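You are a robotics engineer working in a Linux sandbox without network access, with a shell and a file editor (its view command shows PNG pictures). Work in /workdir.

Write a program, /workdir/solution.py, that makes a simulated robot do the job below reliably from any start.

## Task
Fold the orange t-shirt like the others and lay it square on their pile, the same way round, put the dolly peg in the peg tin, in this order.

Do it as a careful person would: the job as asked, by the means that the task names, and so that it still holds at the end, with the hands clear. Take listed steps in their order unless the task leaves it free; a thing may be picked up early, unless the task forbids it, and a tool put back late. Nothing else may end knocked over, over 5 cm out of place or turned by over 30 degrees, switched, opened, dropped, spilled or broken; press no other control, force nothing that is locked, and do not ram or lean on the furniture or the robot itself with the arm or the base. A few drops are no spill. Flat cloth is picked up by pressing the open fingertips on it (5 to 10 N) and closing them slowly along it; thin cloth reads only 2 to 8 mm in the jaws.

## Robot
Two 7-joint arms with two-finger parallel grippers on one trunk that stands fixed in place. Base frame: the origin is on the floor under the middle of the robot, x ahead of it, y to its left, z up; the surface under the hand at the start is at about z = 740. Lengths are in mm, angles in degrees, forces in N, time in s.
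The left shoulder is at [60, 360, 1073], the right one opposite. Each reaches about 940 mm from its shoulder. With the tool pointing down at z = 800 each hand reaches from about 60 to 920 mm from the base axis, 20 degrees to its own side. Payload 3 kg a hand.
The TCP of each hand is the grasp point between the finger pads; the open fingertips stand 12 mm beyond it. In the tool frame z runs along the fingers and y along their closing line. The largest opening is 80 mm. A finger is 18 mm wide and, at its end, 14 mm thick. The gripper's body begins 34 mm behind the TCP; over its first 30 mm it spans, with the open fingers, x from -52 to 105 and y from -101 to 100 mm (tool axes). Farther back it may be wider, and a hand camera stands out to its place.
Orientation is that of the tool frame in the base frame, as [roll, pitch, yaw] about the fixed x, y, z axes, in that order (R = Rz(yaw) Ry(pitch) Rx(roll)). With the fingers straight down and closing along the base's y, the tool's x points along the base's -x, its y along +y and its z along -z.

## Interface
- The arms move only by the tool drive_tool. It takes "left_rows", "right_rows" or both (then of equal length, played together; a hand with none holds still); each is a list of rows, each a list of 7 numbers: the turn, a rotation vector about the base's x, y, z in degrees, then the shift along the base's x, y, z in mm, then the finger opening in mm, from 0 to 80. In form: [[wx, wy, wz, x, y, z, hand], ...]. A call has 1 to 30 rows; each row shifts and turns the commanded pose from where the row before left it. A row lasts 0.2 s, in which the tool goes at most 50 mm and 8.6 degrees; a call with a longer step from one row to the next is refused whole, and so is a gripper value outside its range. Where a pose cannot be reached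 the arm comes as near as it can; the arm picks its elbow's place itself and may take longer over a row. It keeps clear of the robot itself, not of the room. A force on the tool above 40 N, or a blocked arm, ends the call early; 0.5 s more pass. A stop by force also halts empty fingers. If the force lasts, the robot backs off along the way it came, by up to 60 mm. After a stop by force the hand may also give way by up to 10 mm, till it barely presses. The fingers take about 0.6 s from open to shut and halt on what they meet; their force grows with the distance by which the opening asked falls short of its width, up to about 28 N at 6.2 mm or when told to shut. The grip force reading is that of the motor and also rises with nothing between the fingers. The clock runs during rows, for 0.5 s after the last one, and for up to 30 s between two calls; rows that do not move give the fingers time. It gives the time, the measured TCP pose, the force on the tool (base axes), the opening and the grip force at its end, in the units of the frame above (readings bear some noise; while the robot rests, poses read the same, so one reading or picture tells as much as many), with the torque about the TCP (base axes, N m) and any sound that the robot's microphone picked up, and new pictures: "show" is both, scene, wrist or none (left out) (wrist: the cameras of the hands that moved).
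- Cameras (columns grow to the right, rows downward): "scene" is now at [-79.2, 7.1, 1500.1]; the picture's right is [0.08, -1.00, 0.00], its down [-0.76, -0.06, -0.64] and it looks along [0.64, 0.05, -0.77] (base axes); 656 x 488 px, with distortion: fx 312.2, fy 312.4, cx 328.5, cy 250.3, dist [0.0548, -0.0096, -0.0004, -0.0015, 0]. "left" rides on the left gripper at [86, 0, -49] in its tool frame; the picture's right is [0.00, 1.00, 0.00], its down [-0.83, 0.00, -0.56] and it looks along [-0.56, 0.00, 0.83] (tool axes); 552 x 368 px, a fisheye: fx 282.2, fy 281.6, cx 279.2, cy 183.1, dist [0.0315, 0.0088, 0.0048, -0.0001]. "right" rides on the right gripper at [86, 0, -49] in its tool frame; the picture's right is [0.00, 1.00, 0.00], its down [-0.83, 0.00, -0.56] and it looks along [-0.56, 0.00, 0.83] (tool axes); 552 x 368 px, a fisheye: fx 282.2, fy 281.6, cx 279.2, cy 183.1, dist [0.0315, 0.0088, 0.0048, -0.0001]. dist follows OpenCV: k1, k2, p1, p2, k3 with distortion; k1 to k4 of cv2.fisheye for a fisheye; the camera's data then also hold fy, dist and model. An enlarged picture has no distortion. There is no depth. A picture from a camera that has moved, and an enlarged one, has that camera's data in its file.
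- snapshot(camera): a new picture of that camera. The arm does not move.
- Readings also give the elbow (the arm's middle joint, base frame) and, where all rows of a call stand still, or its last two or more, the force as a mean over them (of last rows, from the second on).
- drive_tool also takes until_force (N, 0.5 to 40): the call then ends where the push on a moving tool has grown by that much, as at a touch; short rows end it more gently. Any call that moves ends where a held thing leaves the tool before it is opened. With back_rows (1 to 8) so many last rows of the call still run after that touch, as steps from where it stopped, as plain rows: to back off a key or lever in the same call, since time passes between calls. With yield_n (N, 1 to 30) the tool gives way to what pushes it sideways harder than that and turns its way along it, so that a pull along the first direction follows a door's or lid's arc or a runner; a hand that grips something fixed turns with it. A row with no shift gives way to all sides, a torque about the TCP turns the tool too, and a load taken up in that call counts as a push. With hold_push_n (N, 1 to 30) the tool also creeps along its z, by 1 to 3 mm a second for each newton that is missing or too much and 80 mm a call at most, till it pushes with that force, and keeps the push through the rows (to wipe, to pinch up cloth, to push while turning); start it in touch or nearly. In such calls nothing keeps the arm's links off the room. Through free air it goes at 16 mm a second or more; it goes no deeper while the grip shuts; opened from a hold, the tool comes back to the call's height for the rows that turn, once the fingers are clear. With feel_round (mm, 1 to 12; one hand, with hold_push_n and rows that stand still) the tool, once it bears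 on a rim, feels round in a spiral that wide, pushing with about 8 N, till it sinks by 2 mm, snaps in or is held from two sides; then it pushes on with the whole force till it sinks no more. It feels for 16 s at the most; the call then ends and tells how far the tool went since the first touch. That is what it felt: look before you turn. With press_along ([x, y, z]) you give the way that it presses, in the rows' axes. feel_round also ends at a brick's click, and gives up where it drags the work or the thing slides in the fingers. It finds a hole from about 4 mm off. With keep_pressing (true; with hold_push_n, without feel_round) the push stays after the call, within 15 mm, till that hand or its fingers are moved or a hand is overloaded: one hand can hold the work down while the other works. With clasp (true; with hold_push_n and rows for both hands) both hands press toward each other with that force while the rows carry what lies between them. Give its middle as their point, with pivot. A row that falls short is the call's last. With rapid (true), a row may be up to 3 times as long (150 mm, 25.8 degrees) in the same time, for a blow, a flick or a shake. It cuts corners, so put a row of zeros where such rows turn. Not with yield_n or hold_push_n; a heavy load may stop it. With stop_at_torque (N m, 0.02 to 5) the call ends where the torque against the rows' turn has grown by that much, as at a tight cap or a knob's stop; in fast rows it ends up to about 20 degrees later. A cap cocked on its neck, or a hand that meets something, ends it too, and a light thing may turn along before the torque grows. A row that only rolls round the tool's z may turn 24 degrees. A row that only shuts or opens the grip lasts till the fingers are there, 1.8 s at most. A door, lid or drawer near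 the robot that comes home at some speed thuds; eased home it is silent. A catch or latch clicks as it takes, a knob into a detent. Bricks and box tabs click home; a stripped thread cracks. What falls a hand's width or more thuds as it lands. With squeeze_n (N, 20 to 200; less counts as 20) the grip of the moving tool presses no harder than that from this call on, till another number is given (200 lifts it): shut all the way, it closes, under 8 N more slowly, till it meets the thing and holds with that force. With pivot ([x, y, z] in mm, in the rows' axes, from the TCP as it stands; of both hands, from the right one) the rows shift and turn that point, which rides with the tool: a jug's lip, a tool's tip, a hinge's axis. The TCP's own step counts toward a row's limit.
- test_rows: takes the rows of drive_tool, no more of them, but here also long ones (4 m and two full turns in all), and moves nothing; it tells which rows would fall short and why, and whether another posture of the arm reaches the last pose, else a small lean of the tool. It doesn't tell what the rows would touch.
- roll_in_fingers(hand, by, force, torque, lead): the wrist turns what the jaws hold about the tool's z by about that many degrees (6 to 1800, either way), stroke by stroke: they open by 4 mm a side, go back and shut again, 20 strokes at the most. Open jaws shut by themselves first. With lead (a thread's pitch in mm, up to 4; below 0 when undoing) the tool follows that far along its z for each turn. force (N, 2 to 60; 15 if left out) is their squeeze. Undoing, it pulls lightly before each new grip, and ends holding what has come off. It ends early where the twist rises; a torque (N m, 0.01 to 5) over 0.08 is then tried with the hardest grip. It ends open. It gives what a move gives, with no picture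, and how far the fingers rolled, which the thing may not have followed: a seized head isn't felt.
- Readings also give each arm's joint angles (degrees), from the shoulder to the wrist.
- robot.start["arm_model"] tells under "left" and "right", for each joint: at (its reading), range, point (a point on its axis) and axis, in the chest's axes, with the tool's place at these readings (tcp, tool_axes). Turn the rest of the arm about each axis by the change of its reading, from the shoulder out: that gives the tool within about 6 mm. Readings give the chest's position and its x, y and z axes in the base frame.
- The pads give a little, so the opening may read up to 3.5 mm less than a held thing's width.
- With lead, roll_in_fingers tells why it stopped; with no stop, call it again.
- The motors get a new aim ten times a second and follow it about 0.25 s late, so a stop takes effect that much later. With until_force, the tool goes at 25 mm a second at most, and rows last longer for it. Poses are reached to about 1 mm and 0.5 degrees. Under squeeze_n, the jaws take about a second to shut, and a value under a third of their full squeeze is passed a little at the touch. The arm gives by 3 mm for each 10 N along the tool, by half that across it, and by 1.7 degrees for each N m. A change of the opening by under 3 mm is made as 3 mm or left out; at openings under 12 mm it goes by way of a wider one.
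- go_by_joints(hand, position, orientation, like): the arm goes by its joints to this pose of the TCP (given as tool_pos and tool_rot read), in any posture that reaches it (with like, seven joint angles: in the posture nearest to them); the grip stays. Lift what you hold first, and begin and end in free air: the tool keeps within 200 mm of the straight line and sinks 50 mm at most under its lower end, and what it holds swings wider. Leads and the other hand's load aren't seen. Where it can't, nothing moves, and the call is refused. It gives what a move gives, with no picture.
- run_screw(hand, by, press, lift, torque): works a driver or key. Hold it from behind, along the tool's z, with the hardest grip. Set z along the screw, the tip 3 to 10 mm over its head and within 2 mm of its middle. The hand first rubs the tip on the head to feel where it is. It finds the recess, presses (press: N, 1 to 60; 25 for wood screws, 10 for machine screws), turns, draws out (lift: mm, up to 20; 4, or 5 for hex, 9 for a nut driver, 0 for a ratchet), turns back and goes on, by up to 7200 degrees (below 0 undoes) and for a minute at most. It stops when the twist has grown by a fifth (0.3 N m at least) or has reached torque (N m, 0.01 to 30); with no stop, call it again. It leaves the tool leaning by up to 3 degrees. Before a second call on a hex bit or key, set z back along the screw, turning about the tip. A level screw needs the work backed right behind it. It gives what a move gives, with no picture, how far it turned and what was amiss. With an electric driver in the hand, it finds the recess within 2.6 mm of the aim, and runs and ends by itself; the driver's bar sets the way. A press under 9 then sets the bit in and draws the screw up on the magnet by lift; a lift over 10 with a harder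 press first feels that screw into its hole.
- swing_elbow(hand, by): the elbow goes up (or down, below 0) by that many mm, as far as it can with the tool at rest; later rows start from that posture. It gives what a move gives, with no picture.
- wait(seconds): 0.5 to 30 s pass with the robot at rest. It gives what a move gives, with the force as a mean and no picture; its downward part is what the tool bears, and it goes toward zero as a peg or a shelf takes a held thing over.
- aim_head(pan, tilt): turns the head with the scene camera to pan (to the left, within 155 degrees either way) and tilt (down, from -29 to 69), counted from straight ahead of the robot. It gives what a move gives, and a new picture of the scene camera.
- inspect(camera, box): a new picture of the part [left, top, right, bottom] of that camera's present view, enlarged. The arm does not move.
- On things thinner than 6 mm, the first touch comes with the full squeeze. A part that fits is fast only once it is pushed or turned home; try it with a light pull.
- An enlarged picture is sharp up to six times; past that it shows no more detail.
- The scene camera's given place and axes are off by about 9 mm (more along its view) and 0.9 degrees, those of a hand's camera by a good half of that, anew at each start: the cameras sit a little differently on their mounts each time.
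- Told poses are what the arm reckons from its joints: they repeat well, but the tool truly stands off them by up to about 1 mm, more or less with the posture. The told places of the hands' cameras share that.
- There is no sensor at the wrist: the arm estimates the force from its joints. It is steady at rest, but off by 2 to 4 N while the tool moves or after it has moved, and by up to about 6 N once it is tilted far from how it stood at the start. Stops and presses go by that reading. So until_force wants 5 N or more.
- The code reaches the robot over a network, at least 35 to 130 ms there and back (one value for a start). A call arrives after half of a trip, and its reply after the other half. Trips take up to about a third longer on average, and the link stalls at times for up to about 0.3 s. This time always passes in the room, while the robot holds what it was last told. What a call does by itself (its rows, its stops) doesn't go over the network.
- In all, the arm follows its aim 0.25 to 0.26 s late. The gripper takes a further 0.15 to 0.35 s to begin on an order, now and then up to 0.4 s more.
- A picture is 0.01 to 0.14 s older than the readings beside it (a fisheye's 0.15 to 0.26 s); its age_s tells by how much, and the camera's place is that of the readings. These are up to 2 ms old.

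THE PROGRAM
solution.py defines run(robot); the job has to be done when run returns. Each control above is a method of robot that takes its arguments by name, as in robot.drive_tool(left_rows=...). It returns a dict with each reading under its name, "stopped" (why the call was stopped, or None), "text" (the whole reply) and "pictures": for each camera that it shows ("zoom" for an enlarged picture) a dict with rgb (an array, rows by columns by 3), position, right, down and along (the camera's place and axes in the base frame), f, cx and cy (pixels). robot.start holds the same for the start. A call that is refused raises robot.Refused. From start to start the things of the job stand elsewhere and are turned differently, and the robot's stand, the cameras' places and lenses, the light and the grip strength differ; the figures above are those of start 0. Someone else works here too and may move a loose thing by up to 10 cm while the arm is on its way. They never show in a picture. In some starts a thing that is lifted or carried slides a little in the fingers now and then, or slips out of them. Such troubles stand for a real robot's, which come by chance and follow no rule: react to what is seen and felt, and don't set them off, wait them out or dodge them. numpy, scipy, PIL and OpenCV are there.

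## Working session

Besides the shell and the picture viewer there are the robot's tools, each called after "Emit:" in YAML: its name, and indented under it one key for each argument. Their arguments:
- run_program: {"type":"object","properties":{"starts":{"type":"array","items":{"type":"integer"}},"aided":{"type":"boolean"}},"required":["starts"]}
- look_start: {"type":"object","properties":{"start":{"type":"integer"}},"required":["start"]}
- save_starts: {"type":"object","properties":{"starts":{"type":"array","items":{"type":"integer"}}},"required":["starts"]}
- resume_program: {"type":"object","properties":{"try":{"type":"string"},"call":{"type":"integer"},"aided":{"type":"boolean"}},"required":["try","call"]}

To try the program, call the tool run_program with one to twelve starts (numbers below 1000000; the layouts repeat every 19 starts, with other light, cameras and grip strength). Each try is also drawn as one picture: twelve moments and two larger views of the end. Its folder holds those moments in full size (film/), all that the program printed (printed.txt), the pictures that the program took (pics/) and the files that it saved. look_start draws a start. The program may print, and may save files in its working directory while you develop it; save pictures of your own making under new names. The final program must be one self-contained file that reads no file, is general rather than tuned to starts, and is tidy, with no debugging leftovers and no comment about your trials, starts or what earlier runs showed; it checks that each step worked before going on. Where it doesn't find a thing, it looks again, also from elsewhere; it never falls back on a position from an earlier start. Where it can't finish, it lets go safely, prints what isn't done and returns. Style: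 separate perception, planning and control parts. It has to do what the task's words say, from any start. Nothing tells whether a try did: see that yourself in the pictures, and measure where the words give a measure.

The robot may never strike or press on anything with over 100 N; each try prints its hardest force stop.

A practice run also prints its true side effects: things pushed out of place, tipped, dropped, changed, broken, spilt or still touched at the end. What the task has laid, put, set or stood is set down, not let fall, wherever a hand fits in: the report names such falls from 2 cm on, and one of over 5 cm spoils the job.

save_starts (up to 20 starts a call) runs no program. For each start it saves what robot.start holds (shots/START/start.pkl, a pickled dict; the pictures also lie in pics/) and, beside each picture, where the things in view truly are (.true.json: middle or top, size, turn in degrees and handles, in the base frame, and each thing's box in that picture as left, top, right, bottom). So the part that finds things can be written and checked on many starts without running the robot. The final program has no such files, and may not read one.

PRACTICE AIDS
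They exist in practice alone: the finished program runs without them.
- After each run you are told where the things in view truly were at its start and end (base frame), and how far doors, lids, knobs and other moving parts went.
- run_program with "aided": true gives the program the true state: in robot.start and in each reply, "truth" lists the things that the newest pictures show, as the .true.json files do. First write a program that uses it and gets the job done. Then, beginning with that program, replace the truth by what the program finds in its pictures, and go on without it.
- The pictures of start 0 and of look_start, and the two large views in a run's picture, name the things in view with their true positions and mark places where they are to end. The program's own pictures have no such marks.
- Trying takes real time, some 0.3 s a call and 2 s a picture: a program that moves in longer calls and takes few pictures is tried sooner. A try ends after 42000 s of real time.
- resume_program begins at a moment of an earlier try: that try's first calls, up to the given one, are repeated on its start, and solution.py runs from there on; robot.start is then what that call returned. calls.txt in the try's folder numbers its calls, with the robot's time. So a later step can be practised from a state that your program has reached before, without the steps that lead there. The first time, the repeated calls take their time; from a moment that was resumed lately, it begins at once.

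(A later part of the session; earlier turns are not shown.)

View /workdir/pics/a.png

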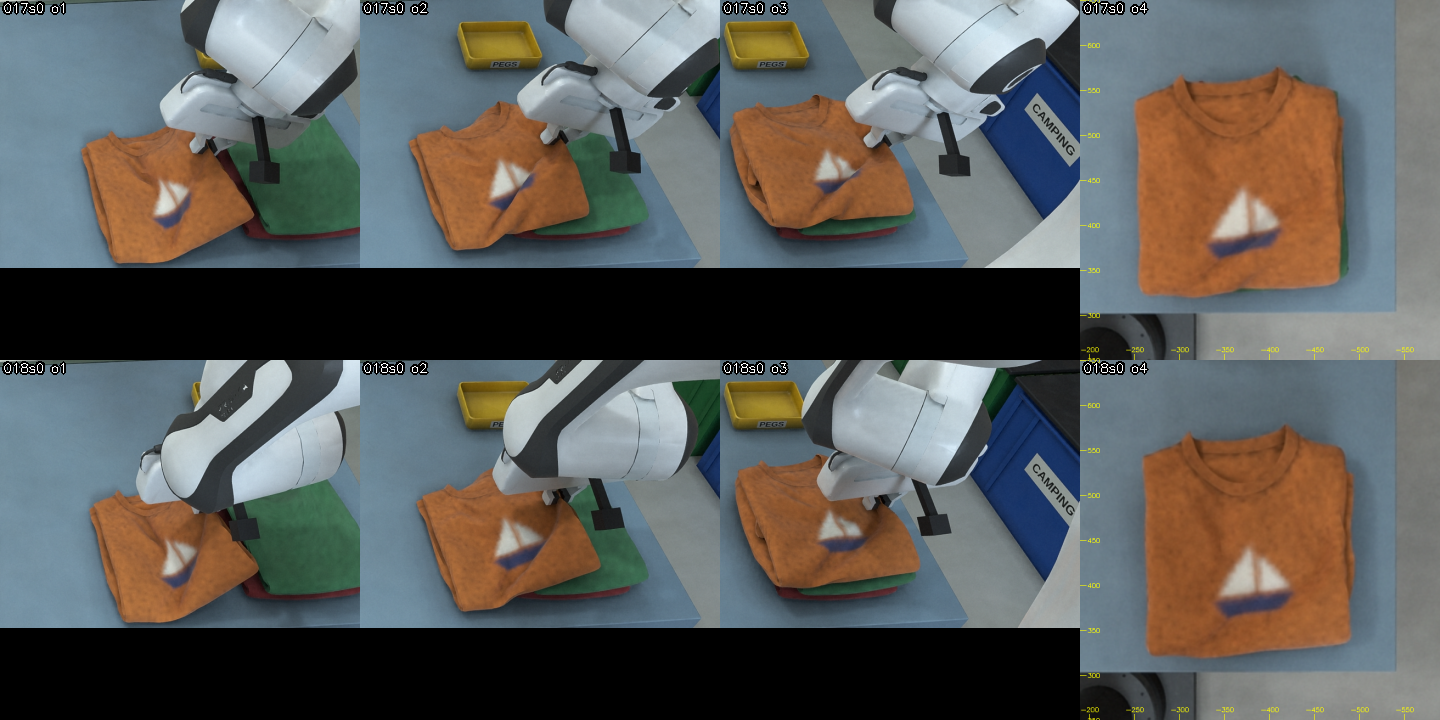

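```bash
cd /workdir && ls && cat dev/base.py && ls dev runs
```

```text
dev
pics
runs
shots
solution.py
start0
import time
import numpy as np
import cv2
from scipy.spatial.transform import Rotation as Rot

LOG = open('log.txt', 'w')
DOWN = np.array([[-1., 0, 0], [0, 1, 0], [0, 0, -1]])


def rot(axis, deg):
    return Rot.from_euler(axis, deg, degrees=True).as_matrix()


class Arms:
    def __init__(self, robot):
        self.robot = robot
        self.last = robot.start
        self.grip = {h: (80.0 if robot.start[h + '_opening'] > 70 else 0.0 if robot.start[h + '_opening'] < 15 else robot.start[h + '_opening']) for h in ('left', 'right')}
        self.t0 = time.time()

    def pos(self, h):
        return np.array(self.last[h + '_tool_pos'], float)

    def ori(self, h):
        return Rot.from_euler('xyz', self.last[h + '_tool_rot'], degrees=True).as_matrix()

    def log(self, tag=''):
        r = self.last
        print(tag, 't=%.1f real=%.0f' % (r['t'], time.time() - self.t0), (r['stopped'] or '')[:70], *[(h[0], r[h + '_tool_pos'], r[h + '_tool_rot'], r[h + '_contact_force'], r[h + '_opening'], r[h + '_gripper_force']) for h in ('left', 'right')], file=LOG, flush=True)

    def drive(self, **kw):
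        self.last = self.robot.drive_tool(**kw)
        self.log()
        return self.last

    def move(self, goals, step=45., turn=8., **kw):
        """goals: hand -> (pos, R, grip)"""
        n = 1
        d = {}
        for h, (p, R, g) in goals.items():
            dp = np.zeros(3) if p is None else np.array(p, float) - self.pos(h)
            dr = np.zeros(3) if R is None else Rot.from_matrix(R @ self.ori(h).T).as_rotvec(degrees=True)
            if g is not None:
                self.grip[h] = float(g)
            d[h] = (dr, dp)
            n = max(n, int(np.ceil(np.linalg.norm(dp) / step)), int(np.ceil(np.linalg.norm(dr) / turn)))
        left = n
        while left:
            k = min(left, 30)
            left -= k
            rows = {h + '_rows': [[*map(float, dr / n), *map(float, dp / n), self.grip[h]]] * k for h, (dr, dp) in d.items()}
            r = self.drive(**rows, **kw)
            if r['stopped']:
                break
        return r

    def truth(self, r):
        for t in r.get('truth', []) or []:
            if 'orange' in t['name'] or 'green t' in t['name']:
                print('TRUTH', *[(k, np.array(t[k]).astype(int).tolist() if k != 'lies_open' else t[k]) for k in ('centre', 'yaw', 'own_corners', 'neck', 'top_z', 'lies_open') if k in t], {k: v for k, v in t.items() if k not in ('centre', 'yaw', 'own_corners', 'neck', 'top_z', 'lies_open', 'name', 'box', 'size', 'tilt', 'foot_top_z')}, file=LOG, flush=True)


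def project(pic, pts):
    d = np.asarray(pts, float) - pic['position']
    x, y, z = d @ pic['right'], d @ pic['down'], d @ pic['along']
    model = pic.get('model')
    if model == 'fisheye':
        r = np.hypot(x, y) + 1e-9
        th = np.arctan2(r, z)
        k = pic['dist']
        s = th * (1 + k[0] * th**2 + k[1] * th**4 + k[2] * th**6 + k[3] * th**8) / r
        u, v = x * s, y * s
    else:
        z = np.maximum(z, 1e-3)
        u, v = x / z, y / z
        if model == 'radial':
            k1, k2, p1, p2, k3 = pic['dist']
            r2 = np.minimum(u * u + v * v, 4)
            s = 1 + k1 * r2 + k2 * r2**2 + k3 * r2**3
            u, v = u * s + 2 * p1 * u * v + p2 * (r2 + 2 * u * u), v * s + p1 * (r2 + 2 * v * v) + 2 * p2 * u * v
    return np.stack([pic['cx'] + pic['f'] * u, pic['cy'] + pic.get('fy', pic['f']) * v], -1)


def ortho(pic, c, half, z=745., res=1.):
    """row 0 = far (+x), col 0 = left (+y)"""
    n = int(2 * half / res)
    g = half - (np.arange(n) + .5) * res
    X, Y = np.meshgrid(c[0] + g, c[1] + g, indexing='ij')
    uv = project(pic, np.stack([X, Y, np.full_like(X, z)], -1)).astype(np.float32)
    return cv2.remap(np.ascontiguousarray(pic['rgb']), uv[..., 0], uv[..., 1], cv2.INTER_LINEAR), X, Y


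def orange(rgb):
    h = cv2.cvtColor(cv2.GaussianBlur(rgb, (0, 0), 1), cv2.COLOR_RGB2HSV)
    return (h[..., 0] >= 5) & (h[..., 0] <= 17) & (h[..., 1] > 100) & (h[..., 2] > 30)


def biggest(m):
    n, lab, st, _ = cv2.connectedComponentsWithStats(m.astype(np.uint8))
    return lab == 1 + np.argmax(st[1:, 4])


def zoom_at(robot, scene, pts):
    uv = project(scene, np.array(pts, float))
    lo, hi = np.maximum(uv.min(0), 0), np.minimum(uv.max(0), [655, 487])
    return robot.inspect(camera='scene', box=[int(lo[0]), int(lo[1]), int(hi[0]), int(hi[1])])


def aim(yaw=0, lean=0, toward=180):
    """tool down, turned by yaw, its top leaning by lean toward the azimuth"""
    a = np.radians(toward)
    return Rot.from_rotvec(np.radians(lean) * np.array([-np.sin(a), np.cos(a), 0])).as_matrix() @ rot('z', yaw) @ DOWN


class Lab(Arms):
    n = 0

    def look(self, c, h=480, half=300, left=(350, 480, 1000)):
        R = aim(0, 26, 0)
        cam = np.array([c[0], c[1], 745 + h])
        g = {'right': (cam - R @ [86, 0, -49], R, 80)}
        if left is not None:
            g['left'] = (left, DOWN, None)
        self.move(g)
        r = self.robot.inspect(camera='right', box=[110, 0, 448, 300])
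        self.truth(r)
        im, X, Y = ortho(r['pictures']['zoom'], c, half, res=half / 300)
        self.n += 1
        out = im[..., ::-1].copy()
        for v in range(-1000, 1000, 50):
            j = int((c[1] + half - v) * 300 / half); i = int((c[0] + half - v) * 300 / half)
            cv2.line(out, (j, 590), (j, 600), (0, 255, 255)); cv2.putText(out, str(v), (j - 14, 586), 0, .35, (0, 255, 255))
            cv2.line(out, (0, i), (10, i), (0, 255, 255)); cv2.putText(out, str(v), (12, i + 4), 0, .35, (0, 255, 255))
        cv2.imwrite('o%d.png' % self.n, out)
        t = [t for t in r['truth'] if 'orange' in t['name']][0]
        return np.array(t['own_corners'])[:, :2], np.array(t['neck'])[:2]

    def pinch(self, spots, w=45, z=756, push=7):
        self.move({h: ([p[0], p[1], 830], R, w) for h, (p, R) in spots.items()})
        self.move({h: ([p[0], p[1], z], R, w) for h, (p, R) in spots.items()}, step=30)
        self.drive(**{h + '_rows': [[0] * 6 + [w]] * 2 for h in spots}, hold_push_n=push)
        r = self.drive(**{h + '_rows': [[0] * 6 + [g] for g in (w * .66, w * .33, 0)] for h in spots}, hold_push_n=push, show='wrist')
        for h in spots:
            self.grip[h] = 0.

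    def path(self, ways, step=45., turn=8., **kw):
        """ways: hand -> list of (pos, R)"""
        rows = {h: [] for h in ways}
        cur = {h: (self.pos(h), self.ori(h)) for h in ways}
        for i in range(len(next(iter(ways.values())))):
            d = {}
            n = 1
            for h in ways:
                p, R = ways[h][i]
                p = np.array(p, float)
                R = cur[h][1] if R is None else R
                d[h] = np.r_[Rot.from_matrix(R @ cur[h][1].T).as_rotvec(degrees=True), p - cur[h][0]]
                n = max(n, int(np.ceil(np.linalg.norm(d[h][3:]) / step)), int(np.ceil(np.linalg.norm(d[h][:3]) / turn)))
                cur[h] = (p, R)
            for h in ways:
                rows[h] += [[*map(float, d[h] / n), self.grip[h]]] * n
        N = len(next(iter(rows.values())))
        for i in range(0, N, 30):
            r = self.drive(**{h + '_rows': v[i:i + 30] for h, v in rows.items()}, **kw)
            if r['stopped']:
                break
        return r

    def shot(self, box=(170, 90, 500, 370)):
        self.truth(self.robot.inspect(camera='scene', box=list(box)))

    def nip(self, h, p, R, w=40, slide=(0, 0), push=6, z=757, **kw):
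        self.grip[h] = float(w)
        self.path({h: [([p[0], p[1], 830], R), ([p[0], p[1], 775], R), ([p[0], p[1], z], R)]})
        e = np.r_[p[0], p[1]] - self.pos(h)[:2]
        rows = [[0, 0, 0, float(e[0]), float(e[1]), 0, w], [0] * 6 + [w]] + [[0, 0, 0, slide[0] / 5, slide[1] / 5, 0, w * (4 - i) / 5] for i in range(5)]
        self.drive(**{h + '_rows': rows}, hold_push_n=push, **kw)
        self.grip[h] = 0.

    def carry(self, h, q, top, z=768, w=25, on=15, lean=0):
        p = self.pos(h)
        q = np.array([q[0], q[1], z], float)
        pts = [p + (q - p) * (1 - np.cos(a)) / 2 + [0, 0, top * np.sin(a)] for a in np.linspace(0, np.pi, 8)[1:]]
        R0 = self.ori(h); az = np.degrees(np.arctan2(*(q - p)[1::-1]))
        self.path({h: [(x, aim(0, lean * (i + 1) / 7, az) @ DOWN.T @ R0) for i, x in enumerate(pts)]})
        d = (q - p)[:2] / np.linalg.norm((q - p)[:2])
        self.grip[h] = float(w)
        self.drive(**{h + '_rows': [[0] * 6 + [w], [0, 0, 0, float(d[0] * on), float(d[1] * on), 5, w], [0, 0, 0, float(d[0] * on), float(d[1] * on), 20, w], [0, 0, 0, 0, 0, 45, w]]})

    def state(self):
        r = self.robot.snapshot(camera='scene')
        self.truth(r)
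        t = [t for t in r['truth'] if 'orange' in t['name']][0]
        return np.array(t['own_corners'])[:, :2], np.array(t['neck'])[:2]

    def nip2(self, spots, w=40, push=6, z=757):
        for h in spots:
            self.grip[h] = float(w)
        self.path({h: [([p[0], p[1], 830], R), ([p[0], p[1], 775], R), ([p[0], p[1], z], R)] for h, (p, R, s) in spots.items()})
        rows = {h + '_rows': [[0] * 6 + [w]] * 2 + [[0, 0, 0, s[0] / 5, s[1] / 5, 0, w * (4 - i) / 5] for i in range(5)] for h, (p, R, s) in spots.items()}
        self.drive(**rows, hold_push_n=push)
        for h in spots:
            self.grip[h] = 0.

    def peek(self, c=(230, 180, 520, 380)):
        """scene view, rectified"""
        r = self.robot.inspect(camera='scene', box=list(c))
        self.truth(r)
        self.n += 1
        cv2.imwrite('o%d.png' % self.n, r['pictures']['zoom']['rgb'][..., ::-1])
        t = [t for t in r['truth'] if 'orange' in t['name']]
        return (np.array(t[0]['own_corners'])[:, :2], np.array(t[0]['neck'])[:2]) if t else None

    def take(self, spots, w=40, push=7, z=758):
        """spots: hand -> (edge point, inward dir, R, depth)"""
        todo = dict(spots)
        for k in range(3):
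            s = {h: (np.array(p) + np.array(d) * (dep + 8 * k - w / 2), R, np.array(d) * (w / 2 - 4)) for h, (p, d, R, dep) in todo.items()}
            self.nip2(s, w=w, push=push, z=z)
            todo = {h: v for h, v in todo.items() if self.last[h + '_opening'] < 1.8}
            if not todo:
                return
            self.move({h: (None, None, w) for h in todo})
dev:
base.py
e1.py
e10.py
e11.py
e12.py
e13.py
e2.py
e3.py
e4.py
e5.py
e6.py
e7.py
e8.py
e9.py
last.sh
mont.py

runs:
002_start1
003_start0
004_start0
004_start13
004_start17
004_start9
005_start0
006_start0
007_start0
008_start0
009_start0
010_start0
011_start0
012_start0
013_start0
014_start0
015_start0
016_start0
017_start0
018_start0
```

View /workdir/start0/pics/000_scene.png

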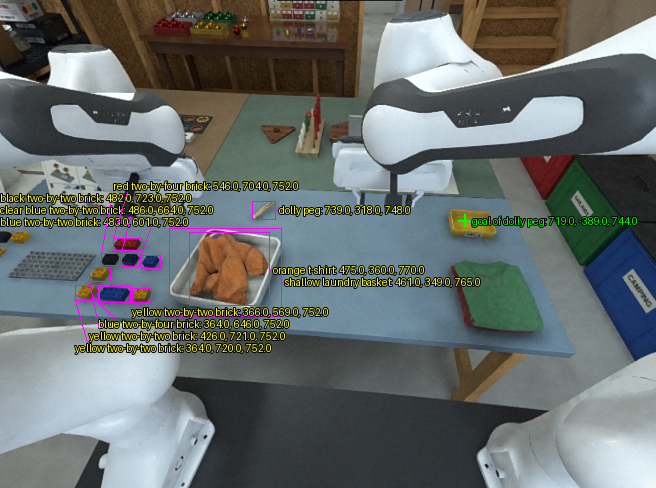

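```bash
cd /workdir && for i in 2 3 4 5 6 7 8 9 10 11 12 13; do echo "#### e$i"; cat dev/e$i.py; done; cat dev/last.sh dev/mont.py
```

```text
#### e2

def run(robot):
    A = Arms(robot)
    T = {t['name']: t for t in robot.start['truth']}
    b = np.array(T['shallow laundry basket']['centre'])
    s = np.array(T['orange t-shirt']['centre'])
    c = np.array([b[0] + 70, b[1] - 390])
    park = {'left': [380, c[1] + 420, 1050], 'right': [380, c[1] - 420, 1050]}
    A.move({'left': ([s[0], s[1], 850], DOWN, 40), 'right': (park['right'], DOWN, 40)})
    scene = robot.aim_head(pan=float(np.degrees(np.arctan2(c[1], c[0] + 80))), tilt=45)['pictures']['scene']
    cnt = [0]

    def look():
        r = zoom_at(robot, scene, [[c[0] + a, c[1] + d, 745] for a in (-250, 280) for d in (-300, 300)])
        A.truth(r)
        im, X, Y = ortho(r['pictures']['zoom'], c, 300)
        cnt[0] += 1
        cv2.imwrite('o%d.png' % cnt[0], im[..., ::-1])
        m = biggest(orange(im))
        return np.stack([X[m], Y[m]], -1)

    def air(h):
        p = A.pos(h)
        r = zoom_at(robot, scene, [[p[0], p[1] + d, z] for z in (750, p[2] + 30) for d in (-250, 250)])
        A.truth(r)

    def pinch(h, p, yaw):
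        A.move({h: ([p[0], p[1], 850], rot('z', yaw) @ DOWN, 45)})
        A.move({h: ([p[0], p[1], 772], None, None)}, show='wrist')
        A.move({h: ([p[0], p[1], 745], None, None)}, step=5, until_force=6)
        A.drive(**{h + '_rows': [[0] * 6 + [g] for g in (38, 30, 22, 14, 6, 0)]}, hold_push_n=7, show='wrist')
        A.grip[h] = 0.

    A.move({'left': ([s[0], s[1], 795], None, None)}, step=25)
    A.move({'left': (None, None, 0)})
    A.move({'left': ([s[0], s[1], 1150], None, None)})
    A.move({'left': ([c[0] - 30, c[1] + 30, 1100], None, None)})
    air('left')
    A.move({'left': ([c[0] - 30, c[1] + 30, 1000], None, None)})
    A.move({'left': ([c[0] - 30, c[1] + 210, 800], None, None)})
    A.move({'left': (None, None, 60)})
    g = A.pos('left')[:2]
    A.move({'left': (park['left'], None, None)})
    P = look()
    far = P[np.argmax(np.linalg.norm(P - g, axis=1))]
    p = P[np.linalg.norm(P - far, axis=1) < 40].mean(0)
    pinch('right', p, 0)
    A.move({'right': ([c[0] - 30, c[1] + 200, 1330], None, None)})
    air('right')
    A.move({'right': ([c[0] - 30, c[1] + 200, 1250], None, None)})
    A.move({'right': ([c[0] - 30, c[1] - 320, 880], None, None)})
    g = A.pos('right')[:2]
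    P = look()
    far = P[np.argmax(np.linalg.norm(P - g, axis=1))]
    p = P[np.linalg.norm(P - far, axis=1) < 40].mean(0)
    pinch('left', p, 0)
    A.move({'right': ([c[0] + 50, c[1] - 200, 1150], None, None), 'left': ([c[0] + 50, c[1] + 260, 1150], None, None)}, show='scene')
    A.truth(A.last)
    A.move({'right': ([c[0] - 160, c[1] - 230, 790], None, None), 'left': ([c[0] - 160, c[1] + 230, 790], None, None)})
    A.move({'right': (None, None, 50), 'left': (None, None, 50)})
    A.move({h: (park[h], None, None) for h in park})
    look()
    A.log()
#### e3

def run(robot):
    A = Lab(robot)
    RL, RR = aim(-90), aim(90)
    A.pinch({'left': ([470, 140], RL), 'right': ([482, -140], RR)}, w=40)
    A.path({'left': [([420, 120, 1000], None), ([330, 100, 1230], None)], 'right': [([420, -150, 1000], None), ([330, -175, 1230], None)]})
    A.shot((130, 90, 530, 450))
    L = [(300, 1180), (340, 1130), (700, 830), (740, 775)]
    A.path({'left': [([x, 100, z], None) for x, z in L], 'right': [([x, -175, z], None) for x, z in L]})
    A.shot()
    A.move({'left': (None, None, 45), 'right': (None, None, 45)})
    A.path({'left': [([760, 100, 850], None)], 'right': [([760, -175, 850], None)]})
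    A.look([550, -40])
#### e4

def run(robot):
    A = Lab(robot)
    A.nip('right', (450, -222), aim(0), slide=(0, 18))
    A.carry('right', (455, -65), 55)
    A.nip('right', (745, -178), aim(0), slide=(0, 18))
    A.carry('right', (743, -98), 25)
    A.look([550, -40], left=None)
    A.nip('right', (470, 140), aim(90))
    A.carry('right', (474, -12), 60)
    A.nip('right', (730, 105), aim(90, 10, 215))
    A.carry('right', (728, 30), 30)
    A.look([550, -40], left=None)
#### e5

def run(robot):
    A = Lab(robot)
    RL, RR = aim(-90), aim(90)
    A.nip2({'left': ((374, 90), RL, (16, 0)), 'right': ((374, -160), RR, (16, 0))})
    L = [(450, 950, 0), (700, 1190, 10), (840, 1200, 25), (790, 1135, 20), (700, 1040, 10), (460, 830, 0), (385, 772, 0)]
    A.path({'left': [([x, 88, z], aim(-90, l, 160)) for x, z, l in L], 'right': [([x, -158, z], aim(90, l, 200)) for x, z, l in L]})
    A.grip = {'left': 30., 'right': 30.}
    A.path({'left': [([380, 88, 772], None), ([360, 88, 775], None), ([340, 88, 850], None)], 'right': [([380, -158, 772], None), ([360, -158, 775], None), ([340, -158, 850], None)]})
    A.look([550, -40])
#### e6

def run(robot):
    A = Lab(robot)
    A.nip('right', (460, -222), aim(0), slide=(0, 18))
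    A.carry('right', (455, -68), 55, lean=20)
    C, N = A.look([550, -40], left=None)
    A.nip('right', C[1] + (-22, -4), aim(0), slide=(0, 18))
    A.carry('right', (745, -85), 25, lean=20)
    A.nip('right', (460, 152), aim(0), slide=(0, -18), w=36)
    A.carry('right', (455, -3), 55, lean=20)
    C, N = A.look([550, -40], left=None)
    A.nip('right', C[0] + (-22, 4), aim(0, 15, 180), slide=(0, -18))
    A.carry('right', (742, 22), 25, lean=20)
    C, N = A.look([550, -40], left=None)
#### e7

def run(robot):
    A = Lab(robot)
    A.take({'right': ((713, 110), (.5, -.85), aim(30, 15, 210), 22)})
    A.carry('right', (745, 22), 25, lean=20)
    A.look([550, -40], left=None)
    T = aim(0, 5, 180) @ DOWN.T
    RL, RR = T @ aim(-90, 10, 90), T @ aim(90, 10, -90)
    A.move({'left': ((350, 100, 870), RL, 40), 'right': ((350, -170, 870), RR, 40)})
    A.take({'left': ((352, 47), (1, 0), RL, 28), 'right': ((346, -110), (1, 0), RR, 28)})
    L = [(400, 810), (470, 880), (570, 920), (670, 880), (740, 815), (757, 778)]
    A.path({'left': [([x, 48, z], None) for x, z in L], 'right': [([x, -108, z], None) for x, z in L]})
    A.peek(0)
    A.grip = {'left': 25., 'right': 25.}
    L = [(758, 778), (759, 778), (760, 778), (778, 780), (790, 800), (790, 850)]
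    A.path({'left': [([x, 48, z], None) for x, z in L], 'right': [([x, -108, z], None) for x, z in L]})
    A.look([550, -40])
#### e8

def run(robot):
    A = Lab(robot)
    A.take({'right': ((685, -126), (0, 1), aim(0, 10, -90), 34)}, w=50, z=762)
    A.peek((270, 170, 470, 320))
    A.path({'right': [((685, -100, 820), aim(0, 40, -90))]})
    A.peek((270, 170, 470, 320))
    A.path({'right': [((455, -160, 830), aim(0, 45, -90))]}, step=30)
    A.peek((290, 220, 490, 370))
    A.path({'right': [((450, -250, 860), aim(0, 45, -90)), ((452, -380, 860), aim(3, 45, -90))]}, step=30)
    A.peek((350, 220, 550, 370))
    A.path({'right': [((455, -450, 840), aim(5, 45, -85)), ((455, -468, 810), aim(5, 30, -85))]}, step=30)
    A.peek((400, 220, 600, 370))
    A.grip['right'] = 35.
    A.path({'right': [((455, -469, 812), None), ((455, -470, 814), None), ((455, -471, 816), None), ((455, -500, 820), None), ((455, -520, 880), None)]})
    A.look([450, -390], half=200, left=None)
#### e9

def run(robot):
    A = Lab(robot)
    A.take({'right': ((675, -126), (0, 1), aim(0, 10, -90), 34)}, w=50, z=762)
    A.path({'right': [((675, -85, 810), aim(0, 35, -90)), ((675, -45, 870), aim(0, 35, -90)), ((675, 0, 920), aim(0, 15, -90)), ((660, 10, 990), aim(0))]})
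    A.peek((230, 120, 430, 270))
    A.path({'right': [((428, -290, 990), aim(5))]}, step=40)
    A.peek((400, 180, 600, 330))
    L = [(-300, 968, 5), (-345, 950, 20), (-400, 910, 35), (-440, 855, 40), (-458, 810, 28)]
    A.path({'right': [((428 - (y + 290) * .087, y, z), aim(5, l, -85)) for y, z, l in L]}, step=30)
    A.peek((400, 220, 600, 370))
    A.grip['right'] = 35.
    A.path({'right': [((443, -459, 812), None), ((443, -460, 814), None), ((443, -461, 816), None), ((446, -495, 820), None), ((448, -520, 880), None)]})
    A.look([450, -390], half=200, left=None)
#### e10

def run(robot):
    A = Lab(robot)
    A.take({'right': ((577, -20), (1, 0), aim(90, 6, 180), 34)}, w=50, z=759)
    A.path({'right': [((615, -20, 810), aim(90, 35, 180))]})
    A.peek((230, 150, 430, 300))
    A.path({'right': [((660, -20, 880), aim(90, 35, 180)), ((710, -20, 940), aim(90, 15, 180)), ((700, -40, 1020), aim(90))]})
    A.peek((230, 100, 430, 250))
    A.path({'right': [((570, -385, 1020), aim(95))]}, step=40)
    L = [(555, 988, 5), (500, 965, 20), (440, 920, 35), (385, 855, 40), (362, 808, 28)]
    A.path({'right': [((x, -396 + (x - 445) * .087, z), aim(95, l, 185)) for x, z, l in L]}, step=30)
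    A.peek((400, 220, 600, 370))
    A.grip['right'] = 35.
    A.path({'right': [((361, -403, 810), None), ((360, -403, 812), None), ((359, -403, 814), None), ((325, -406, 820), None), ((310, -408, 880), None)]})
    A.look([450, -390], half=200, left=None)
#### e11

def run(robot):
    A = Lab(robot)
    A.take({'right': ((680, -126), (0, 1), aim(0, 10, -90), 34)}, w=50, z=762)
    def pose(c, a, z, lean, r=72):
        t = np.radians(a - 90)
        return ((c[0] + r * np.cos(t), c[1] + r * np.sin(t), z), aim(a, lean, a - 90))
    A.path({'right': [pose((680, -26), 0, 768, 22)] + [pose((680 - 13 * i, -26 - 3 * i), -9 * i, 768, 22) for i in range(1, 11)]}, turn=8.5)
    A.peek((230, 180, 430, 330))
    A.path({'right': [pose((550 - 13 * i, -56 - 5 * i), -90 + 9.5 * i, 768, 22) for i in range(1, 11)]}, turn=8.5)
    A.peek((290, 220, 490, 370))
    c = lambda s: (438 - s * .087, -396 + s)
    A.path({'right': [pose(c(270), 5, 825, 30, 60), pose(c(230), 5, 840, 30, 50), pose(c(130), 5, 840, 30, 50)]}, step=30)
    A.peek((330, 220, 530, 370))
    A.path({'right': [pose(c(100), 5, 812, 25, 60), pose(c(0), 5, 810, 25)]}, step=30)
    A.peek((400, 220, 600, 370))
    A.grip['right'] = 35.
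    A.path({'right': [pose(c(-1), 5, 812, 25), pose(c(-2), 5, 814, 25), pose(c(-3), 5, 816, 25), pose(c(-35), 5, 820, 25), pose(c(-50), 5, 880, 25)]})
    A.look([450, -390], half=200, left=None)
#### e12

def run(robot):
    A = Lab(robot)
    A.grip['right'] = 80.
    A.path({'right': [((678, -28, 830), aim(90)), ((678, -28, 775), None), ((678, -28, 760), None)]})
    A.drive(right_rows=[[0] * 6 + [80]] * 3, hold_push_n=5)
    A.path({'right': [((560, -60, A.pos('right')[2]), aim(-50))]}, hold_push_n=5)
    A.path({'right': [((560, -60, 830), None)]})
    A.look([560, -60], half=200, left=None)
    A.path({'right': [((560, -60, 830), aim(-50)), ((560, -60, 775), None), ((560, -60, 760), None)]})
    A.drive(right_rows=[[0] * 6 + [80]] * 3, hold_push_n=5)
    A.path({'right': [((430, -100, A.pos('right')[2]), aim(95))]}, hold_push_n=5)
    A.path({'right': [((430, -100, 830), None)]})
    A.look([430, -100], half=200, left=None)
#### e13

def run(robot):
    A = Lab(robot)
    A.take({'right': ((450 + DX, -200), (-.087, 1), aim(5, 5, -85), DEP)}, w=50, z=762)
    def pose(s, z, lean):
        return ((451 + DX - s * .087, -490 + DEP - 10 + s, z), aim(5, lean, -85))
    A.path({'right': [pose(305, 810, LEAN * .6), pose(290, Z, LEAN), pose(215, Z, LEAN)]}, step=30)
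    A.peek((310, 220, 490, 360))
    A.path({'right': [pose(130, Z, LEAN), pose(90, Z2, LEAN)]}, step=30)
    A.peek((360, 220, 540, 360))
    A.path({'right': [pose(12, Z2, LEAN), pose(0, 812, min(LEAN, 25))]}, step=30)
    A.peek((410, 220, 590, 360))
    A.grip['right'] = 35.
    l = min(LEAN, 25)
    A.path({'right': [pose(-1, 813, l), pose(-2, 814, l), pose(-3, 816, l), pose(-20, 825, l), pose(-50, 880, l)]})
    A.look([450, -390], half=200, left=None)
date; cd /workdir; R=$(ls -d runs/* | tail -1); echo $R $(tail -1 $R/calls.txt); python3 - $R <<'PY'
import sys,re
for l in open(sys.argv[1]+'/log.txt'):
    if l.startswith('TRUTH'): print(re.sub(r"[(),']",'',l.split('{')[0])); continue
    m=re.findall(r"\('(.)', (\[.*?\]), \[.*?\], (\[.*?\]), ([-\d.]+), ([-\d.]+)\)",l)
    print(l.split('(')[0].strip(),*[f"{h}{[round(v) for v in eval(p)]} fz{eval(f)[2]:.0f} w{o} g{float(g):.0f}" for h,p,f,o,g in m])
PY
python3 dev/mont.py pics/a.png 3 450 $(ls -v $R/o*.png)
import sys,cv2,numpy as np
# usage: mont.py out cols w files...
out,cols,w=sys.argv[1],int(sys.argv[2]),int(sys.argv[3]);fs=sys.argv[4:]
ims=[]
for f in fs:
    im=cv2.imread(f)
    if im is None: continue
    s=w/im.shape[1]; im=cv2.resize(im,None,fx=s,fy=s,interpolation=cv2.INTER_AREA if s<1 else cv2.INTER_CUBIC)
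    p=f.split('/'); lab=p[-1][:-4]
    r=[q for q in p if '_start' in q]
    if r: lab=r[0].replace('_start','s')+' '+lab
    cv2.putText(im,lab,(3,12),0,0.42,(0,0,0),3);cv2.putText(im,lab,(3,12),0,0.42,(255,255,255),1)
    ims.append(im)
rows=[]
for i in range(0,len(ims),cols):
    r=ims[i:i+cols];h=max(a.shape[0] for a in r)
    row=np.zeros((h,w*cols,3),np.uint8)
    for j,a in enumerate(r): row[:a.shape[0],j*w:j*w+min(w,a.shape[1])]=a[:,:w]
    rows.append(row)
cv2.imwrite(out,np.vstack(rows))
```

```bash
cd /workdir && ls runs/004_start0 runs/004_start0/pics runs/006_start0 runs/006_start0/pics; python - <<'E'
import json,glob
for s in range(19):
    t=json.load(open(glob.glob(f'shots/{s}/pics/*scene*.true.json')[0]))
    things=t if isinstance(t,list) else t.get('things',t)
    out=[]
    for x in things:
        n=x['name']
        for k in ('basket','green t','peg tin','dolly peg'):
            if k in n and 'goal' not in n: out.append(f"{k}:{[int(v) for v in x['centre'][:2]]},{x.get('yaw')}")
    print(s,*out)
E
```

```text
runs/004_start0:
calls.txt
film
film.png
o1.png
o2.png
o3.png
pics
printed.txt
solution.py

runs/004_start0/pics:
000_left.json
000_left.png
000_right.json
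000_right.png
000_scene.json
000_scene.png
002_scene.json
002_scene.png
008_zoom.json
008_zoom.png
014_zoom.json
014_zoom.png
017_right.json
017_right.png
019_right.json
019_right.png
022_zoom.json
022_zoom.png
026_zoom.json
026_zoom.png
029_left.json
029_left.png
031_left.json
031_left.png
033_scene.json
033_scene.png
038_zoom.json
038_zoom.png

runs/006_start0:
calls.txt
film
film.png
log.txt
o1.png
pics
printed.txt
solution.py

runs/006_start0/pics:
041_zoom.json
041_zoom.png
046_left.json
046_left.png
046_right.json
046_right.png
049_zoom.json
049_zoom.png
052_zoom.json
052_zoom.png
057_zoom.json
057_zoom.pngTraceback (most recent call last):
  File "<stdin>", line 9, in <module>
KeyError: 'centre'
```

```bash
cd /workdir && python - <<'E'
import json,glob
t=json.load(open(glob.glob(f'shots/0/pics/*scene*.true.json')[0]))
print(type(t))
for x in (t if isinstance(t,list) else t['things']):
    if 'brick' not in x['name']: print(x)
E
python dev/mont.py pics/a.png 4 400 runs/004_start0/o?.png runs/004_start0/pics/033_scene.png runs/004_start9/o?.png runs/004_start9/pics/033_scene.png runs/004_start13/o?.png runs/004_start13/pics/033_scene.png runs/004_start17/o?.png runs/004_start17/pics/033_scene.png
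```

```text
<class 'dict'>
{'name': 'orange t-shirt', 'centre': [475.0, 360.0, 770.0], 'corners': [[351.0, 296.0, 749.0], [512.0, 257.0, 750.0], [579.0, 419.0, 781.0], [380.0, 442.0, 754.0]], 'top_z': 818.0, 'own_corners': [[449.0, 379.0, 746.0], [436.0, 357.0, 746.0], [477.0, 269.0, 745.0], [394.0, 445.0, 745.0]], 'lies_open': 0.25, 'neck': [497.0, 403.0, 745.0], 'box': [189, 232, 269, 305]}
{'name': 'dolly peg', 'centre': [739.0, 318.0, 748.0], 'size': [100.0, 16.0, 16.0], 'yaw': -33.0, 'tilt': 0, 'foot_top_z': [740.0, 756.0], 'box': [252, 201, 275, 219]}
{'name': 'peg tin', 'top': [719.0, -389.0, 744.0], 'size': [124.0, 94.0], 'yaw': -93.0}
{'name': 'shallow laundry basket', 'centre': [461.0, 349.0, 765.0], 'size': [235.0, 245.0, 50.0], 'yaw': -97.0, 'tilt': 0, 'foot_top_z': [740.0, 790.0], 'box': [169, 228, 281, 316]}[ WARN:0@0.115] global loadsave.cpp:275 findDecoder imread_('runs/004_start9/pics/033_scene.png'): can't open/read file: check file path/integrity
[ WARN:0@0.178] global loadsave.cpp:275 findDecoder imread_('runs/004_start17/pics/033_scene.png'): can't open/read file: check file path/integrity
```

View /workdir/pics/a.png

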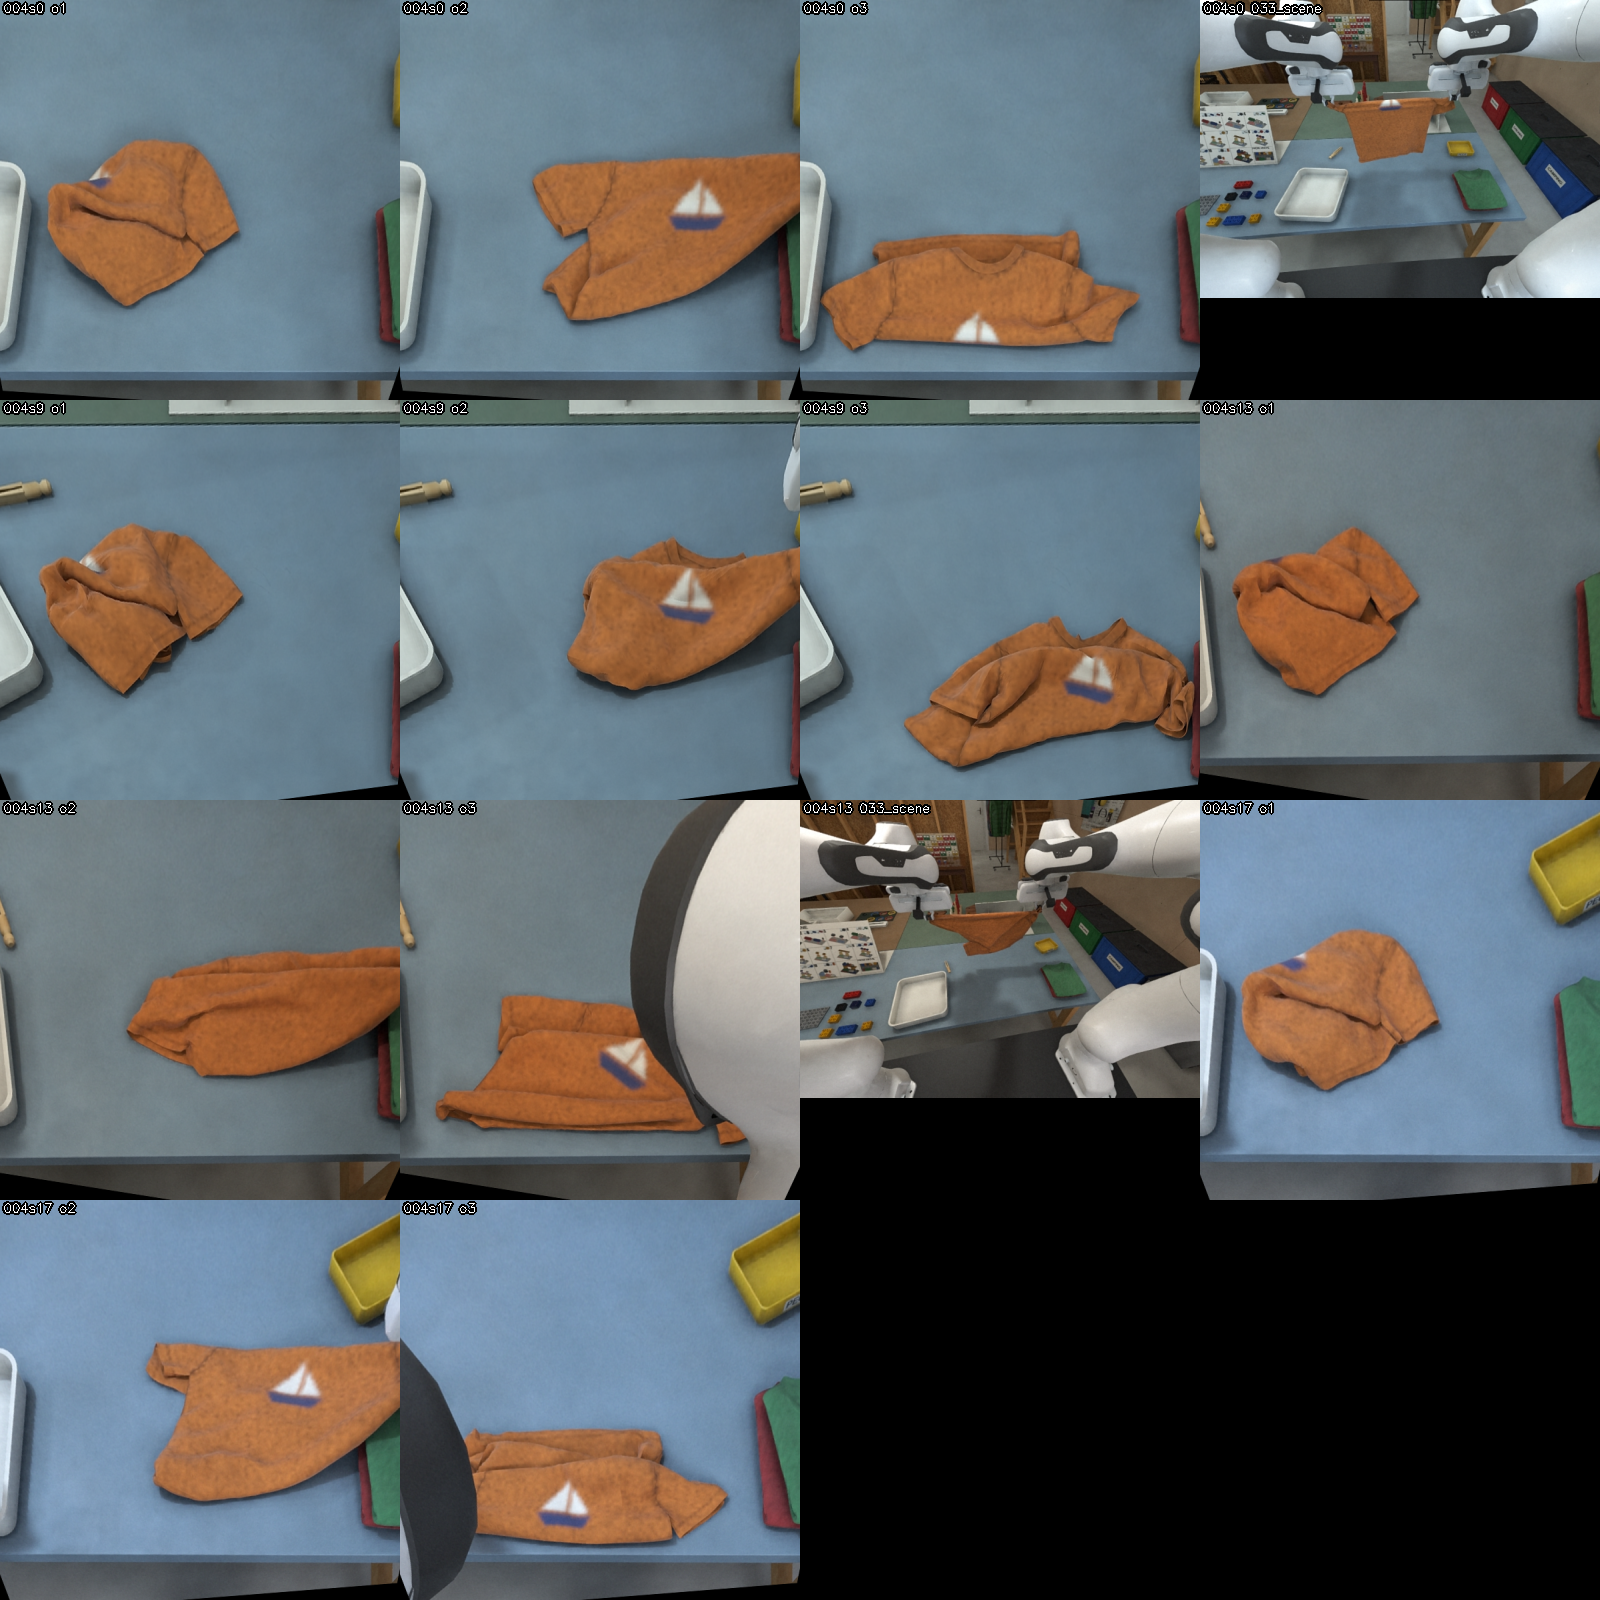

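```bash
cd /workdir && for s in 0 9 13 17; do ls runs/004_start$s/pics | grep zoom.png | tr '\n' ' '; echo; done; F=""; for s in 0 9 13 17; do F="$F $(ls runs/004_start$s/pics/*zoom.png | sed -n '1p;3p')"; done; python dev/mont.py pics/a.png 4 400 $F runs/006_start0/pics/052_zoom.png runs/006_start0/o1.png runs/008_start0/o1.png runs/009_start0/o?.png; cat runs/004_start0/calls.txt | cut -c1-100 | tail -40
```

```text
008_zoom.png 014_zoom.png 022_zoom.png 026_zoom.png 038_zoom.png 
008_zoom.png 015_zoom.png 023_zoom.png 027_zoom.png 039_zoom.png 
008_zoom.png 015_zoom.png 023_zoom.png 027_zoom.png 038_zoom.png 
008_zoom.png 015_zoom.png 023_zoom.png 027_zoom.png 039_zoom.png 
1 2.6 s drive_tool
2 3.8 s aim_head
3 5.0 s drive_tool
4 6.2 s drive_tool
5 8.4 s drive_tool
6 11.6 s drive_tool
7 11.7 s inspect
8 13.6 s drive_tool
9 15.4 s drive_tool
10 17.0 s drive_tool
11 19.2 s drive_tool
12 19.3 s inspect
13 22.0 s drive_tool
14 23.0 s drive_tool
15 24.8 s drive_tool
16 27.8 s drive_tool
17 31.7 s drive_tool
18 31.8 s inspect
19 32.9 s drive_tool
20 36.5 s drive_tool
21 36.6 s inspect
22 39.3 s drive_tool
23 40.3 s drive_tool
24 42.0 s drive_tool
25 46.0 s drive_tool
26 48.6 s drive_tool
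27 51.2 s drive_tool
28 53.0 s drive_tool
29 55.3 s drive_tool
30 55.4 s inspect
```

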